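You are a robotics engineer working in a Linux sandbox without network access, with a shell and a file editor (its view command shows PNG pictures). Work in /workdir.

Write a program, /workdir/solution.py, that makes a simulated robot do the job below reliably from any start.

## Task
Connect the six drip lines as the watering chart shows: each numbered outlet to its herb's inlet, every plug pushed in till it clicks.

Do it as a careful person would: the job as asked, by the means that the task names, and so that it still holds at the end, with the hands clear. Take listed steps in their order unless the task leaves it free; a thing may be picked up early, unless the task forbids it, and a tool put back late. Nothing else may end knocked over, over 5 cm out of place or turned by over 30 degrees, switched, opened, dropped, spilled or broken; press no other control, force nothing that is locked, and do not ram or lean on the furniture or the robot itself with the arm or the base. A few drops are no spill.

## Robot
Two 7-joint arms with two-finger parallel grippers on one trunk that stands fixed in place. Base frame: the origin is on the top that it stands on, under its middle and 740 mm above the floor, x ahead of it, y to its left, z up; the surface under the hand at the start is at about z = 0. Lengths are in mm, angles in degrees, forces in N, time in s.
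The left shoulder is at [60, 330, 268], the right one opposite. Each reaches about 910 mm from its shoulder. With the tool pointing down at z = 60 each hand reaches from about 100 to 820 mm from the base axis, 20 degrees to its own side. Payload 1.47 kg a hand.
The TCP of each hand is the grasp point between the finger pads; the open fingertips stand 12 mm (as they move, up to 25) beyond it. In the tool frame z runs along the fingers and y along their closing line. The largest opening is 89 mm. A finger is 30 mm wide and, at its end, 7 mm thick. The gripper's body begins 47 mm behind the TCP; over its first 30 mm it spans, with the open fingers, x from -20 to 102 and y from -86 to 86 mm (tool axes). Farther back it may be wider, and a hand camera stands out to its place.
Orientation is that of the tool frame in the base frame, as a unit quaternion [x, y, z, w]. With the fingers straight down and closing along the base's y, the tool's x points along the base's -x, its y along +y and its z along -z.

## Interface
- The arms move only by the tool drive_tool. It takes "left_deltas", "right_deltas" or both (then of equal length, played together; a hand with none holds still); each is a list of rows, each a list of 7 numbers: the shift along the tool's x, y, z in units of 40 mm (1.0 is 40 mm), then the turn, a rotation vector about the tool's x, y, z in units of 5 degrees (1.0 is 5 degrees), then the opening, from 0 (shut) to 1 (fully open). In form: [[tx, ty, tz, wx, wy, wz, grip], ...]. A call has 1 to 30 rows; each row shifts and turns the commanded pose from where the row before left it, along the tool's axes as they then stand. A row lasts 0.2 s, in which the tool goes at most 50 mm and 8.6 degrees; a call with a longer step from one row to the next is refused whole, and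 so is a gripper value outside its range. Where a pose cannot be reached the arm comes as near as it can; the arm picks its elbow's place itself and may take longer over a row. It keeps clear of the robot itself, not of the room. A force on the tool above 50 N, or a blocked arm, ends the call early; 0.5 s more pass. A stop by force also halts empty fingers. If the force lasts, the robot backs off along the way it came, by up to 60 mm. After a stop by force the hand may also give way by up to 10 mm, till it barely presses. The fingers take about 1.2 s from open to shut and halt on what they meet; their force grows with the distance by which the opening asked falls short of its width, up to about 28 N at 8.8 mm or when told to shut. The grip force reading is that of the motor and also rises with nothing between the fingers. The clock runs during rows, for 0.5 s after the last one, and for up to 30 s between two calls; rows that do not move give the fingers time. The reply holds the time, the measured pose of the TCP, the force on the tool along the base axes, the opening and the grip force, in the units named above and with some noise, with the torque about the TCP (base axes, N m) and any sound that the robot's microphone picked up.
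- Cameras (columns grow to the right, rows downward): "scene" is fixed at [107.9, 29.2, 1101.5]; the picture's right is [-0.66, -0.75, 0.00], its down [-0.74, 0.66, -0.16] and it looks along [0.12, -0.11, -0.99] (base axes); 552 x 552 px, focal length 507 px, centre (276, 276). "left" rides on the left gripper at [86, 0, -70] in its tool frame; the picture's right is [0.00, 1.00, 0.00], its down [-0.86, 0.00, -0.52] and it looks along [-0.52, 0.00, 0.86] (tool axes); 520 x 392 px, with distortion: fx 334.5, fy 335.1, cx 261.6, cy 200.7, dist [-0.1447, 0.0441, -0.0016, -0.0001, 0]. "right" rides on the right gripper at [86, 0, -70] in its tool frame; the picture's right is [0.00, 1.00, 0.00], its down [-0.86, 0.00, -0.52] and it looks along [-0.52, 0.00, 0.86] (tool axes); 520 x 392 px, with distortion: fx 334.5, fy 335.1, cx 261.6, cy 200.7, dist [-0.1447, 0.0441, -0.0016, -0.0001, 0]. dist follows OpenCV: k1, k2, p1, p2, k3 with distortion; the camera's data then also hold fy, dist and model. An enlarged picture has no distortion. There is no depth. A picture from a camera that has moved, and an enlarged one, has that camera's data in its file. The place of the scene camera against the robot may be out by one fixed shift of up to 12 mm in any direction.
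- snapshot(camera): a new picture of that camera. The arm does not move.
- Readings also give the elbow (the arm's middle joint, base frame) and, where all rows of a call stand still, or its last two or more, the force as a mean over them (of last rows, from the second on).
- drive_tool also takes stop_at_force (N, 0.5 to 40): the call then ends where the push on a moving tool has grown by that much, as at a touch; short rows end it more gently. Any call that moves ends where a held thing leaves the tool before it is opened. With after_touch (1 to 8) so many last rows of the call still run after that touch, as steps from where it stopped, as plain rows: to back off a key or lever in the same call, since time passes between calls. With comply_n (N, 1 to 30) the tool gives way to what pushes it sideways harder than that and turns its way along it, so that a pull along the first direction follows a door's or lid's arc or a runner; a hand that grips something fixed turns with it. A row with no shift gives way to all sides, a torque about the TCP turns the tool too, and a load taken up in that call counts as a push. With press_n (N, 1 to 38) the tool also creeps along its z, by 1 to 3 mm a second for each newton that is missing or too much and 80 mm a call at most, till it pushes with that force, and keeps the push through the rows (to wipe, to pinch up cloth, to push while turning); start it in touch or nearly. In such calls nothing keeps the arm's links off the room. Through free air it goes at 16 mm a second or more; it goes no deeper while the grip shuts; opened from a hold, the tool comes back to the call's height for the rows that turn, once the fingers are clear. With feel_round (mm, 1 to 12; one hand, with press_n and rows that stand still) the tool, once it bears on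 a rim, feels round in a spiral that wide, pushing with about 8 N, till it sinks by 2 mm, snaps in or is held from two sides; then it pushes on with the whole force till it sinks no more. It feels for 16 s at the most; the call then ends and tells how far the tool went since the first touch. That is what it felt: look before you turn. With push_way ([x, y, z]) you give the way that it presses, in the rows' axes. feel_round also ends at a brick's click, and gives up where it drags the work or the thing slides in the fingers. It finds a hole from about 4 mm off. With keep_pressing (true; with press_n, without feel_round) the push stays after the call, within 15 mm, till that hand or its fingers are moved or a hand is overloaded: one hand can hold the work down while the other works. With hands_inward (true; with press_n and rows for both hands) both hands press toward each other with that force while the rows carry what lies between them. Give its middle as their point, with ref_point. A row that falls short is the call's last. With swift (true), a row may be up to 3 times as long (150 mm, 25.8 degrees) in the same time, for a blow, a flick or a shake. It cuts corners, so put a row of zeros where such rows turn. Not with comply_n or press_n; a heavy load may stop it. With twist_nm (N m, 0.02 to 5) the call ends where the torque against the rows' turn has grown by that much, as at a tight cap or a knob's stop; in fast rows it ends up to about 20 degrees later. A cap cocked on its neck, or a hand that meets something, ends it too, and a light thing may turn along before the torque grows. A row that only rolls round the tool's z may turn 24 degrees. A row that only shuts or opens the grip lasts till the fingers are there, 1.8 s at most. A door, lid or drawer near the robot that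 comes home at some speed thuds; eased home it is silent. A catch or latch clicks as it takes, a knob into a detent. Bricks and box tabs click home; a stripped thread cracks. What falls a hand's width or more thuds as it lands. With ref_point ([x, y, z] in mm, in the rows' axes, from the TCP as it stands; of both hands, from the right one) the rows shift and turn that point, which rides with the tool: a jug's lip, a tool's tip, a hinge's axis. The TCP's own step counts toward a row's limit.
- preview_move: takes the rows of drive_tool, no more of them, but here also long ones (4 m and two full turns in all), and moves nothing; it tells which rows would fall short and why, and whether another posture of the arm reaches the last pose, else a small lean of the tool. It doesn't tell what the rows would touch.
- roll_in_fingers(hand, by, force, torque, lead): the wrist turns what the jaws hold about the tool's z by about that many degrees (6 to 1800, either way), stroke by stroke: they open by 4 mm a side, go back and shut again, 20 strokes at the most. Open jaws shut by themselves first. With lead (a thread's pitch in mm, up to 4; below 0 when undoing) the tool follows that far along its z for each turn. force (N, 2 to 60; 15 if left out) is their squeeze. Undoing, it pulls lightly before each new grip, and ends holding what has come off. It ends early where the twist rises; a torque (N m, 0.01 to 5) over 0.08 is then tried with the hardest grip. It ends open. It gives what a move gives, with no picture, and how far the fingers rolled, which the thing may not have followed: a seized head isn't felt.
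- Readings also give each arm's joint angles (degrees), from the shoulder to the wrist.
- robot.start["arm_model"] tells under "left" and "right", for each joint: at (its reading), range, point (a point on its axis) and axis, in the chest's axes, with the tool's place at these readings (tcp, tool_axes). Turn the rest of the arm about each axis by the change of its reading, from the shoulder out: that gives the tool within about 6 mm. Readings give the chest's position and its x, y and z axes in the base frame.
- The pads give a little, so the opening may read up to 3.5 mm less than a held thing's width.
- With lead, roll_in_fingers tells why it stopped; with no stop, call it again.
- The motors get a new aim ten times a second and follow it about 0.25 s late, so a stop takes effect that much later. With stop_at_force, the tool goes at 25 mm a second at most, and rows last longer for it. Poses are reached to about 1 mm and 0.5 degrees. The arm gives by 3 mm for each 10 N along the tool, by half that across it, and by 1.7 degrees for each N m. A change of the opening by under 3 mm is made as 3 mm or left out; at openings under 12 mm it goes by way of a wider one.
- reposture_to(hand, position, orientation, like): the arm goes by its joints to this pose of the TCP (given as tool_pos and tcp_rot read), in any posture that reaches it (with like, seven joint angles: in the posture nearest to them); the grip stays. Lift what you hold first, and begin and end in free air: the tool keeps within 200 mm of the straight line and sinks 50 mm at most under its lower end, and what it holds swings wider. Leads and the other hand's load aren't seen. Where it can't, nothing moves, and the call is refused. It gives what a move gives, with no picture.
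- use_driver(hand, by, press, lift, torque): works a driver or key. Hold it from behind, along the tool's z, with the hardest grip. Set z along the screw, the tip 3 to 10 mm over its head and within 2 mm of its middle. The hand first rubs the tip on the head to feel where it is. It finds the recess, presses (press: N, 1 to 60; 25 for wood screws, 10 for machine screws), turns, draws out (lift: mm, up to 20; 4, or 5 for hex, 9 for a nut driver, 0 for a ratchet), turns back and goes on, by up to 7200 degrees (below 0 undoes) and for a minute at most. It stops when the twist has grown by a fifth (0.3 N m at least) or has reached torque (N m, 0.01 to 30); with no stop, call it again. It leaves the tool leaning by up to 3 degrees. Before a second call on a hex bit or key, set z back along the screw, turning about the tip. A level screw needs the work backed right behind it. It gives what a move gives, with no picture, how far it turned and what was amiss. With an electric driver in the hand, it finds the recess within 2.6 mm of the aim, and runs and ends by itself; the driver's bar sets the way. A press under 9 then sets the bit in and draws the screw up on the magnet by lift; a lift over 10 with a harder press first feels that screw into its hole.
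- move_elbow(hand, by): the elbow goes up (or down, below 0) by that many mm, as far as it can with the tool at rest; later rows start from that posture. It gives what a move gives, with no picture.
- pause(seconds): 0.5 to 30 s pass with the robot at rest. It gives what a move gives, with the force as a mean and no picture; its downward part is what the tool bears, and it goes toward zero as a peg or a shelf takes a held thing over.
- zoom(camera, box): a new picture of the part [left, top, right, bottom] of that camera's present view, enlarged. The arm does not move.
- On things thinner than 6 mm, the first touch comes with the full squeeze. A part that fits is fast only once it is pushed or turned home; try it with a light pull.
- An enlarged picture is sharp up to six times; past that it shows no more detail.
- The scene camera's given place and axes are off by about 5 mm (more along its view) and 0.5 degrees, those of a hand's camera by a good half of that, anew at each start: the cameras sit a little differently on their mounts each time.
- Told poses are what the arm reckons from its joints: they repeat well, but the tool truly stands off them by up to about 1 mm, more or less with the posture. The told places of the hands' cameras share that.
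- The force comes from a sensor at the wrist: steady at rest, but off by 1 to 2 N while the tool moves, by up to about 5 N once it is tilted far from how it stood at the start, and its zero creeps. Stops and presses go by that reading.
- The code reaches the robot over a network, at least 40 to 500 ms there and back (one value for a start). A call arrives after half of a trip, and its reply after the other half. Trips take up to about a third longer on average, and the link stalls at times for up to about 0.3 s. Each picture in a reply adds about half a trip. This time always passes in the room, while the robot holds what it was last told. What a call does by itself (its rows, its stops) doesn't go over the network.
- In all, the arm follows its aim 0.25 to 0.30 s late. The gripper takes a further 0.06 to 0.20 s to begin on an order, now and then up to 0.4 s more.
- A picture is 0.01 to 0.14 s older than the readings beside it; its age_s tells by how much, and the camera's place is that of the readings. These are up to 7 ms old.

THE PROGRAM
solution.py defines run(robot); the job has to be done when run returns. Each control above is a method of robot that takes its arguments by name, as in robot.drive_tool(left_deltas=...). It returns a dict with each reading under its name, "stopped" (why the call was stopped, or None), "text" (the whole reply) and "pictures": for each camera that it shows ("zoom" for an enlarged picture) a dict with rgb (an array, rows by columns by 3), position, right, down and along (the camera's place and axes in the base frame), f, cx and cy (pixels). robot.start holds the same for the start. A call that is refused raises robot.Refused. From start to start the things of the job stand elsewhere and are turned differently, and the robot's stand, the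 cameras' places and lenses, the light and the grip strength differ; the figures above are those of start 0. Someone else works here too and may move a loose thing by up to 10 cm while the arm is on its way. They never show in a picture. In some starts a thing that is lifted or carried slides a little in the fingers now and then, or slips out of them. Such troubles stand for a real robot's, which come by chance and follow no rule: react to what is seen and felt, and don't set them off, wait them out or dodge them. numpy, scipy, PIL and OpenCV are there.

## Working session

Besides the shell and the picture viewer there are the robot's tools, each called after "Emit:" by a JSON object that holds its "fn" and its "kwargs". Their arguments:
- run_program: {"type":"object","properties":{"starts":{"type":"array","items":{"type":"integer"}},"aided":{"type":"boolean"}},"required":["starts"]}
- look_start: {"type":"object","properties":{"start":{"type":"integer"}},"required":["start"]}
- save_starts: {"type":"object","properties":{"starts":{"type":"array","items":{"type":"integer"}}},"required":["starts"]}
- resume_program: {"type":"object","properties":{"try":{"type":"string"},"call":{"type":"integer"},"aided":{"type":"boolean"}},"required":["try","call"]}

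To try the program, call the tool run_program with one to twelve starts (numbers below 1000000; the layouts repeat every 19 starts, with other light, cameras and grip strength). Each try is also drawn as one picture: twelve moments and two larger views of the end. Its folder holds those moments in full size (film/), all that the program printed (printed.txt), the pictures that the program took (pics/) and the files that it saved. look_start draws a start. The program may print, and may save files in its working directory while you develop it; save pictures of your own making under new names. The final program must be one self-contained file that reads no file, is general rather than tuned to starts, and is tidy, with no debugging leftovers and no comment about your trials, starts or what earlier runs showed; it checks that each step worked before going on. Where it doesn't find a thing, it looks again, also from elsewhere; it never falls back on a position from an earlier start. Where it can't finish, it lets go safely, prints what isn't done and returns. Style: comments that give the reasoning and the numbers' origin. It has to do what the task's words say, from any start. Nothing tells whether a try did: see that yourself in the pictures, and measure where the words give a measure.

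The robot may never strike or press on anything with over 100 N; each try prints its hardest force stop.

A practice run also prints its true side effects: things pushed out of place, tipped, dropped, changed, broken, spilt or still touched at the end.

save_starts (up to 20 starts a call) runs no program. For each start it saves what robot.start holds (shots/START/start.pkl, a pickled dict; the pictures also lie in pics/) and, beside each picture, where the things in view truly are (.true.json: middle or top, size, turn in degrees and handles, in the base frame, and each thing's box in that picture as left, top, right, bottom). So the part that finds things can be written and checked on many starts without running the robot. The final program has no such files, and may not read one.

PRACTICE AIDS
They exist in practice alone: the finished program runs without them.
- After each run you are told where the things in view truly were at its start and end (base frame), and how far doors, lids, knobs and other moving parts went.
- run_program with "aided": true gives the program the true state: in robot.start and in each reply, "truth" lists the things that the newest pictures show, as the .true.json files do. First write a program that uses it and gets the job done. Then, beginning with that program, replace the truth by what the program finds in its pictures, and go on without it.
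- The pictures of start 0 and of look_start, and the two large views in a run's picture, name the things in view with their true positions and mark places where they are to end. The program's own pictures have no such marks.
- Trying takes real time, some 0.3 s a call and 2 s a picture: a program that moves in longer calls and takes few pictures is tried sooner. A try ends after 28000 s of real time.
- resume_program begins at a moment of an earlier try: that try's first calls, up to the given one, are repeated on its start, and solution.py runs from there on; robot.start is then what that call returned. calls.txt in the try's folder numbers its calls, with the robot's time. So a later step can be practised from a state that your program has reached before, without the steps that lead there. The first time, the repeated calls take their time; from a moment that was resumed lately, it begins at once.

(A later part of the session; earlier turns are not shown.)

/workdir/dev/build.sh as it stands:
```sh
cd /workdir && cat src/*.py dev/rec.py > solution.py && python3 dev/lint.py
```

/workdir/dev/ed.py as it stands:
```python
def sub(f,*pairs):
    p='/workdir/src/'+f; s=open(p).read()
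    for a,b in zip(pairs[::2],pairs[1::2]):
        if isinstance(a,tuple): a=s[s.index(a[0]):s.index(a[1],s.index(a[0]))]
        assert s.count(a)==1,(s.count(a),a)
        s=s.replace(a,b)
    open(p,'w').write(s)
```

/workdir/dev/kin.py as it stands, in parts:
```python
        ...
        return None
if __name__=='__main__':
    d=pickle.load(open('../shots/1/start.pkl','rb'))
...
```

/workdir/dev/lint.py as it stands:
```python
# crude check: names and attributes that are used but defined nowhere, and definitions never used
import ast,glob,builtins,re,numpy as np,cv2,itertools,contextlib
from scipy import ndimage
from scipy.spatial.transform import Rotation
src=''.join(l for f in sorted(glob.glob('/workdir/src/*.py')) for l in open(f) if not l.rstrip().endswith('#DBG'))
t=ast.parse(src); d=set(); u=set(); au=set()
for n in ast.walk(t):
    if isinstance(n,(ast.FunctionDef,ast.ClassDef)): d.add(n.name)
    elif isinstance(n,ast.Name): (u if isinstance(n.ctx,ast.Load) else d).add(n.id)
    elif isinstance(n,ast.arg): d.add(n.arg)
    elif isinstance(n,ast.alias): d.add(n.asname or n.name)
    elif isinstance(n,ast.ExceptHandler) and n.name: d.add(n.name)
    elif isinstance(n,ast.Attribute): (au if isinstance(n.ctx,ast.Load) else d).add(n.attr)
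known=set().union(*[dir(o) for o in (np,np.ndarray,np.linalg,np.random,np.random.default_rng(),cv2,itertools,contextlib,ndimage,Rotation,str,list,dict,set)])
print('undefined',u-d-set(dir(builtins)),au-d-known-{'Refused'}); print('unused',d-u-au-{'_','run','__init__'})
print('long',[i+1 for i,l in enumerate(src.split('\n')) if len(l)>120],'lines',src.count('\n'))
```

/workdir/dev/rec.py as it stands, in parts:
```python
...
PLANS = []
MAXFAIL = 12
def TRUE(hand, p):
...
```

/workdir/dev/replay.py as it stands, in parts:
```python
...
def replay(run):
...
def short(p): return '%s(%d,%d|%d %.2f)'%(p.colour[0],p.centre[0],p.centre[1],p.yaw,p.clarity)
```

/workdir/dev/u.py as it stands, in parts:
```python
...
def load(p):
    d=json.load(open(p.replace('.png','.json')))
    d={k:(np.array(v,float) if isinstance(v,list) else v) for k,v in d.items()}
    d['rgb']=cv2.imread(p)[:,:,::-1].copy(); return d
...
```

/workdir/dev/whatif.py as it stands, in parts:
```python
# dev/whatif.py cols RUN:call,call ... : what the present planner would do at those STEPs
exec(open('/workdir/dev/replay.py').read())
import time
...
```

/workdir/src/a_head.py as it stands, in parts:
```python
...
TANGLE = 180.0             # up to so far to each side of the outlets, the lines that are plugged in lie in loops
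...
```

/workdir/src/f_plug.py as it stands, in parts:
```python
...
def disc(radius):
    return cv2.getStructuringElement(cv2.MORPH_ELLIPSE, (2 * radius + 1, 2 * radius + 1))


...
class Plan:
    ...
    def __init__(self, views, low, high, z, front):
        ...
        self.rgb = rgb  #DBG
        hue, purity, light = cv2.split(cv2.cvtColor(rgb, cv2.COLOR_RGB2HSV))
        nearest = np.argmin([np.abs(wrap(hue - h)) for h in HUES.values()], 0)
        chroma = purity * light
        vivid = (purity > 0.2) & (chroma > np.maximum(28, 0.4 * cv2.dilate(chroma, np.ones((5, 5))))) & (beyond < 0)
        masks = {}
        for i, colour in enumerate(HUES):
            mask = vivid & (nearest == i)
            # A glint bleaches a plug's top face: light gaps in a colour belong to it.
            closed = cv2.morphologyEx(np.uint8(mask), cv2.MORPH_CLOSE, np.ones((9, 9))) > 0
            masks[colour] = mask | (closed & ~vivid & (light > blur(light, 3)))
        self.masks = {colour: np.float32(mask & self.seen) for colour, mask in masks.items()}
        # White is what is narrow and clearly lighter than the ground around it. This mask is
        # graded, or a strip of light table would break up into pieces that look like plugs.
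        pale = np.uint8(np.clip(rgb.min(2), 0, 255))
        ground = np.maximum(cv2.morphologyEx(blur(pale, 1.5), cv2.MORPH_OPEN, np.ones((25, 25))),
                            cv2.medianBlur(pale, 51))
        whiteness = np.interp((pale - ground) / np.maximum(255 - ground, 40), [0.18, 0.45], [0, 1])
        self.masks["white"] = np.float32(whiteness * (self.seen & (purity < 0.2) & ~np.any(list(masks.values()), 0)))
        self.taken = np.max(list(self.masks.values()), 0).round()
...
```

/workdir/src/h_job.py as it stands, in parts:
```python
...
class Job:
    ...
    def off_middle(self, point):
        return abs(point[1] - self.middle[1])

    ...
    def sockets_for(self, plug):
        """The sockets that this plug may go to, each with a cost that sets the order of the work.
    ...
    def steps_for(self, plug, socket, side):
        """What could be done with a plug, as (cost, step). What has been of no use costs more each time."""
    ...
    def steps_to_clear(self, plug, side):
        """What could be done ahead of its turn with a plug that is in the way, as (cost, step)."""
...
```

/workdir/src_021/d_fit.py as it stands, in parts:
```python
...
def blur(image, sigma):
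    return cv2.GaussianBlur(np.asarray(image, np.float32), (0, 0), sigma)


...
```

```bash
cd /workdir && cat > dev/opts.py <<'E'
# dev/opts.py RUN:call : list options by cost
exec(open('/workdir/dev/replay.py').read())
_p=print
for a in sys.argv[1:]:
    run,calls=a.split(':'); calls=sorted(map(int,calls.split(',')))
    for kind,job,i,_,l in replay(run):
        if kind=='step' and calls and i>=calls[0]:
            calls.pop(0); _p('==',run,i,l)
            _p([ (s.name[:8],s.colour) for s in job.sockets if s.colour])
            options=[]
            for side, plugs in job.loose.items():
                _p(side,[short(p) for p in plugs])
                for plug in plugs:
                    burden = job.plans[side].burden(plug, plugs)
                    if burden: _p('  burden',short(burden),'on',short(plug))
                    for order, socket in job.sockets_for(plug):
                        options += [(order + 45 * bool(burden) + cost, step,'n') for cost, step in job.steps_for(plug, socket, side)]
                        if burden:
                            options += [(order + cost, step,'b') for cost, step in job.steps_to_clear(burden, side)]
                    if job.off_middle(plug.centre) < TANGLE:
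                        options += [(c,s,'t') for c,s in job.steps_to_clear(plug, side)]
            seen=set()
            for c,s,k in sorted(options,key=lambda o:o[0]):
                key=(id(s.plug),s.action)
                if key in seen: continue
                seen.add(key); _p('   %.0f'%c,k,s.action,short(s.plug),s.socket.name[:8],s.grip)
                if len(seen)>6: break
            if not calls: break
E
python3 dev/opts.py 021_start15:63 021_start10:129,160 2>&1 | grep -v "^mount\|^likeness"
```

```text
== 021_start15 63 [63] STEP t=110 connect orange [ 360. -311.    9.] ('outlet 5 from the left', 'right', False) 0 7.0
[('outlet 2', 'white')]
1 ['r(207,331|88 0.99)', 'o(336,302|96 0.98)', 'y(271,294|96 0.98)', 'g(300,354|88 0.99)', 'b(240,382|88 0.99)', 'w(367,373|88 0.95)']
-1 ['r(203,-283|-87 0.99)', 'o(360,-311|-87 0.99)', 'y(298,-317|-87 0.99)', 'g(203,-233|-127 0.97)', 'b(237,-231|-87 0.99)', 'w(329,-277|-136 0.95)']
  burden g(203,-233|-127 0.97) on r(203,-283|-87 0.99)
  burden g(203,-233|-127 0.97) on y(298,-317|-87 0.99)
  burden g(203,-233|-127 0.97) on b(237,-231|-87 0.99)
   53 n connect o(360,-311|-87 0.99) outlet 5 Grip(turn=0, tilt=7.0)
   65 n shift o(360,-311|-87 0.99) outlet 5 Grip(turn=180, tilt=7.0)
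   74 n pull o(360,-311|-87 0.99) outlet 5 Grip(turn=0, tilt=7.0)
   94 n connect g(300,354|88 0.99) outlet 4 Grip(turn=0, tilt=7.0)
   106 n shift g(300,354|88 0.99) outlet 4 Grip(turn=0, tilt=7.0)
   107 b shift g(203,-233|-127 0.97) outlet 5 Grip(turn=90, tilt=12)
   115 b pull g(203,-233|-127 0.97) outlet 5 Grip(turn=0, tilt=7.0)
== 021_start10 129 [129] STEP t=204 connect yellow [ 274. -469.    9.] ('outlet 5 from the left', 'right', False) 0 7.0
[('outlet 2', 'white'), ('outlet 4', 'orange'), ('outlet 6', 'green')]
1 ['r(211,165|88 0.99)', 'y(270,147|88 0.99)', 'g(290,224|88 0.98)', 'b(223,239|88 0.98)']
-1 ['r(205,-449|-87 0.98)', 'o(329,-396|-87 0.99)', 'y(274,-469|-87 0.99)', 'g(309,-467|-64 0.98)', 'b(238,-377|-87 0.85)', 'w(360,-404|-127 0.93)']
  burden g(309,-467|-64 0.98) on r(205,-449|-87 0.98)
  burden g(309,-467|-64 0.98) on y(274,-469|-87 0.99)
  burden g(309,-467|-64 0.98) on b(238,-377|-87 0.85)
   156 n connect y(274,-469|-87 0.99) outlet 5 Grip(turn=0, tilt=7.0)
   168 n shift y(274,-469|-87 0.99) outlet 5 Grip(turn=0, tilt=7.0)
   177 n pull y(274,-469|-87 0.99) outlet 5 Grip(turn=0, tilt=7.0)
   202 n connect r(205,-449|-87 0.98) outlet 5 Grip(turn=0, tilt=7.0)
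   214 n shift r(205,-449|-87 0.98) outlet 5 Grip(turn=0, tilt=7.0)
   223 n pull r(205,-449|-87 0.98) outlet 5 Grip(turn=0, tilt=7.0)
   228 n connect b(223,239|88 0.98) inlet 1  Grip(turn=0, tilt=7.0)
== 021_start10 160 [160] STEP t=249 connect red [ 204. -450.    9.] ('outlet 3 from the left', 'right', True) 0 7.0
[('outlet 2', 'white'), ('outlet 4', 'orange'), ('outlet 5', 'yellow'), ('outlet 6', 'green')]
1 ['r(211,165|88 0.99)', 'y(270,147|88 0.99)', 'g(290,224|88 0.98)', 'b(223,239|88 0.98)']
-1 ['r(204,-450|-87 0.98)', 'o(329,-396|-87 0.99)', 'g(347,-207|24 0.85)', 'b(239,-376|-87 0.99)', 'w(360,-406|-120 0.94)']
  burden g(347,-207|24 0.85) on o(329,-396|-87 0.99)
  burden o(329,-396|-87 0.99) on g(347,-207|24 0.85)
   159 n connect r(204,-450|-87 0.98) outlet 3 Grip(turn=0, tilt=7.0)
   171 n shift r(204,-450|-87 0.98) outlet 3 Grip(turn=0, tilt=7.0)
   180 n pull r(204,-450|-87 0.98) outlet 3 Grip(turn=0, tilt=7.0)
   185 n connect b(239,-376|-87 0.99) outlet 3 Grip(turn=0, tilt=7.0)
   198 n shift b(239,-376|-87 0.99) outlet 3 Grip(turn=0, tilt=7.0)
   207 n pull b(239,-376|-87 0.99) outlet 3 Grip(turn=0, tilt=7.0)
   228 n connect b(223,239|88 0.98) inlet 1  Grip(turn=0, tilt=7.0)
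```

```bash
cd /workdir && python3 dev/whatif.py 2 021_start15:32,63 021_start10:129,160 021_start3:62 | tail
```

```text
021_start15 32 connect w(367,373|88 0.95) None 2.5s
021_start15 63 connect o(360,-311|-87 0.99) None 1.9s
021_start10 129 connect y(274,-469|-87 0.99) None 1.5s
021_start10 160 connect r(204,-450|-87 0.98) None 1.4s
021_start3 62 shift w(373,185|88 0.97) [353.  82.   9.] 2.0s
```

View /workdir/pics/a.png

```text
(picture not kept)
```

```bash
cd /workdir && cat > /tmp/e.py <<'E'
exec(open('/workdir/dev/ed.py').read())
sub('src/f_plug.py','''            # A glint bleaches a plug's top face: light gaps in a colour belong to it.
            closed = cv2.morphologyEx(np.uint8(mask), cv2.MORPH_CLOSE, np.ones((9, 9))) > 0
            masks[colour] = mask | (closed & ~vivid & (light > blur(light, 3)))
''','''            # A glint bleaches a plug's top face: light gaps belong to a colour where it is thicker than a line.
            closed = cv2.morphologyEx(np.uint8(mask), cv2.MORPH_CLOSE, np.ones((9, 9)))
            thick = cv2.morphologyEx(closed, cv2.MORPH_OPEN, disc(5)) > 0
            masks[colour] = mask | (thick & ~vivid & (light > blur(light, 3)))
''')
E
cat dev/ed.py; python3 /tmp/e.py; sh dev/build.sh; cat dev/lg.py; ls dev
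```

```text
def sub(f,*pairs):
    p='/workdir/src/'+f; s=open(p).read()
    for a,b in zip(pairs[::2],pairs[1::2]):
        if isinstance(a,tuple): a=s[s.index(a[0]):s.index(a[1],s.index(a[0]))]
        assert s.count(a)==1,(s.count(a),a)
        s=s.replace(a,b)
    open(p,'w').write(s)
undefined set() set()
unused set()
long [] lines 1565
import pickle, glob, cv2, numpy as np, sys, os
np.set_printoptions(precision=1, suppress=True, linewidth=200)
for _f in sorted(glob.glob('/workdir/src/*.py')): exec(compile(open(_f).read(),_f,'exec'))
def getlog(run):
    return pickle.load(open(glob.glob(f'/workdir/runs/{run}')[0]+'/log.pkl','rb'))
def pic(entry):
    p=dict(list(entry[2]['pictures'].values())[0]); p['rgb']=cv2.imdecode(p['rgb'],1); return p
def save(name,rgb): cv2.imwrite('/workdir/pics/'+name,np.clip(rgb,0,255).astype(np.uint8)[:,:,::-1])
def grid(ims,cols):
    ims=list(ims)
    while len(ims)%cols: ims.append(ims[0]*0)
    return np.vstack([np.hstack(ims[i:i+cols]) for i in range(0,len(ims),cols)])
def state_before(L,i):
    while 'left_tool_pos' not in L[i][2]: i-=1
    return L[i][2]
def draw_plug(view,plug,im=None,col=(255,0,255),S=1):
    im=cv2.resize(view.rgb,None,fx=S,fy=S,interpolation=cv2.INTER_CUBIC) if im is None else im
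    c,n=prism(np.array([[*plug.centre,plug.yaw,plug.pitch,plug.roll]])); uv=(view.project(c[0])+0.5)*S-0.5
    L=lambda a,b: cv2.line(im,tuple(int(round(v)) for v in a),tuple(int(round(v)) for v in b),col,1)
    for k in range(6):
        if n[0,k]@(view.eye-c[0,0,k])>0:
            L(uv[0,k],uv[1,k]); L(uv[0,(k+1)%6],uv[1,(k+1)%6]); L(uv[1,k],uv[1,(k+1)%6])
        L(uv[0,k],uv[0,(k+1)%6])
    L((view.project(plug.centre+13*plug.axis)+.5)*S-.5,(view.project(plug.tip)+.5)*S-.5)
    return im
def plan_img(P):
    cols=dict(red=(255,0,0),orange=(255,128,0),yellow=(255,255,0),green=(0,200,0),blue=(0,80,255),white=(255,255,255))
    im=sum(P.masks[c][...,None]*np.float32(cols[c]) for c in cols)+40*P.seen[...,None]
    return np.ascontiguousarray(im,np.float32)
def middle(v,z=9):
    d=v.axes@np.r_[(v.size/2-v.centre)/v.focal,1]; return v.eye+d*(z-v.eye[2])/d[2]
base0.py
build.sh
calls.py
clicks.py
ed.py
ex1.py
ex2.py
ex3.py
ex4.py
ex5.py
ex6.py
ex7.py
ex8.py
inhand.py
joints.py
kin.py
lastplans.py
lg.py
lint.py
mont.py
multi.py
old_motion.py
opts.py
pics.py
plans.py
pushes.py
rec.py
replay.py
states.py
t_grip.py
t_shift.py
t_spread.py
u.py
whatif.pyTraceback (most recent call last):
  File "/tmp/e.py", line 2, in <module>
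    sub('src/f_plug.py','''            # A glint bleaches a plug's top face: light gaps in a colour belong to it.
    ~~~^^^^^^^^^^^^^^^^^^^^^^^^^^^^^^^^^^^^^^^^^^^^^^^^^^^^^^^^^^^^^^^^^^^^^^^^^^^^^^^^^^^^^^^^^^^^^^^^^^^^^^^^^^
                closed = cv2.morphologyEx(np.uint8(mask), cv2.MORPH_CLOSE, np.ones((9, 9))) > 0
                ^^^^^^^^^^^^^^^^^^^^^^^^^^^^^^^^^^^^^^^^^^^^^^^^^^^^^^^^^^^^^^^^^^^^^^^^^^^^^^^
    ...<4 lines>...
                masks[colour] = mask | (thick & ~vivid & (light > blur(light, 3)))
                ^^^^^^^^^^^^^^^^^^^^^^^^^^^^^^^^^^^^^^^^^^^^^^^^^^^^^^^^^^^^^^^^^^
    ''')
    ^^^^
  File "<string>", line 2, in sub
FileNotFoundError: [Errno 2] No such file or directory: '/workdir/src/src/f_plug.py'
```

```bash
cd /workdir && nproc && cat > dev/detall.py <<'E'
# dev/detall.py 'glob' out.pkl : detections and burdens at every look
exec(open('/workdir/dev/replay.py').read())
import multiprocessing as mp
cv2.setNumThreads(1)
def one(run):
    out={}
    for kind,job,i,side,l in replay(run):
        if kind=='look':
            P=job.loose[side]; out[run,i]=[(p.colour,p.centre,p.yaw,p.clarity,(lambda b: b and b.colour)(job.plans[side].burden(p,P))) for p in P]
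    return out
if __name__=='__main__':
    runs=sorted(os.path.basename(r) for r in glob.glob('/workdir/runs/'+sys.argv[1]) if os.path.isdir(r))
    D={}
    with mp.get_context('fork').Pool(4) as p:
        for o in p.map(one,runs): D.update(o)
    pickle.dump(D,open(sys.argv[2],'wb')); print(len(D))
E
cat > dev/detcmp.py <<'E'
import pickle,sys,numpy as np
A,B=(pickle.load(open(f,'rb')) for f in sys.argv[1:3])
f=lambda p:'%s(%d,%d|%d %.2f %s)'%(p[0][0],p[1][0],p[1][1],p[2],p[3],p[4])
for k in A:
    for p in A[k]:
        m=[q for q in B[k] if q[0]==p[0] and np.linalg.norm(q[1]-p[1])<10]
        if not m: print(k,'lost',f(p))
        elif abs(m[0][3]-p[3])>0.08 or m[0][4]!=p[4]: print(k,'changed',f(p),f(m[0]))
    for q in B[k]:
        if not [p for p in A[k] if q[0]==p[0] and np.linalg.norm(q[1]-p[1])<10]: print(k,'new',f(q))
E
time python3 dev/detall.py '021_start*' /tmp/d0.pkl; sed -i "s#'src/f_plug.py'#'f_plug.py'#" /tmp/e.py; python3 /tmp/e.py && time python3 dev/detall.py '021_start*' /tmp/d1.pkl && python3 dev/detcmp.py /tmp/d0.pkl /tmp/d1.pkl
```

```text
2
310
310
('021_start11', 112) changed o(351,-309|-87 0.99 None) o(351,-309|-87 0.99 white)
('021_start11', 112) changed w(393,-295|-80 0.94 orange) w(393,-295|-80 0.94 None)
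('021_start15', 63) changed o(360,-311|-87 0.99 None) o(360,-311|-87 0.99 white)
('021_start16', 108) changed o(331,-405|-87 0.99 None) o(331,-405|-87 0.99 white)
('021_start16', 108) changed y(307,-401|-80 0.99 green) y(307,-401|-80 0.99 white)
('021_start5', 307) lost o(360,-102|-87 0.50 None)
('021_start5', 451) lost o(367,-109|112 0.50 None)
('021_start7', 288) changed g(344,-232|-87 0.98 None) g(344,-232|-87 0.98 white)
('021_start7', 359) changed o(328,275|88 0.98 None) o(329,276|88 0.91 white)
('021_start7', 359) changed w(293,282|136 0.98 orange) w(293,282|136 0.98 None)
('021_start7', 442) changed o(328,275|88 0.98 None) o(329,276|88 0.89 white)
('021_start7', 442) changed w(293,282|136 0.97 orange) w(293,282|136 0.97 None)
('021_start7', 455) changed o(330,276|88 0.99 None) o(331,276|88 0.97 white)
('021_start7', 455) changed w(293,283|136 0.96 orange) w(293,283|136 0.96 None)
('021_start7', 471) changed o(294,204|112 0.97 None) o(294,204|112 0.97 white)
('021_start7', 484) changed o(295,204|112 0.96 None) o(295,204|112 0.96 white)
('021_start7', 500) changed o(308,267|112 0.99 None) o(308,267|112 0.99 white)
('021_start7', 500) changed w(254,265|152 0.92 orange) w(254,265|152 0.92 None)
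('021_start7', 513) changed o(309,267|112 0.99 None) o(309,267|112 0.99 white)
('021_start7', 526) changed o(310,267|112 0.99 None) o(310,267|112 0.99 white)
('021_start7', 555) changed o(317,318|104 0.98 None) o(317,318|104 0.98 white)
('021_start7', 586) changed y(272,335|80 0.98 None) y(272,335|80 0.98 white)
('021_start7', 599) changed y(272,335|80 0.98 None) y(272,335|80 0.98 white)
('021_start7', 627) changed y(272,335|80 0.99 None) y(272,335|80 0.99 white)
real	1m25.189s
user	2m46.046s
sys	0m2.318s

real	1m20.806s
user	2m37.253s
sys	0m1.582s
```

```bash
cd /workdir && sed -i 's/MAXFAIL = 12/MAXFAIL = 16/' dev/rec.py && sh dev/build.sh && rm -rf src_026 && cp -r src src_026
```

```text
undefined set() set()
unused set()
long [] lines 1566
```

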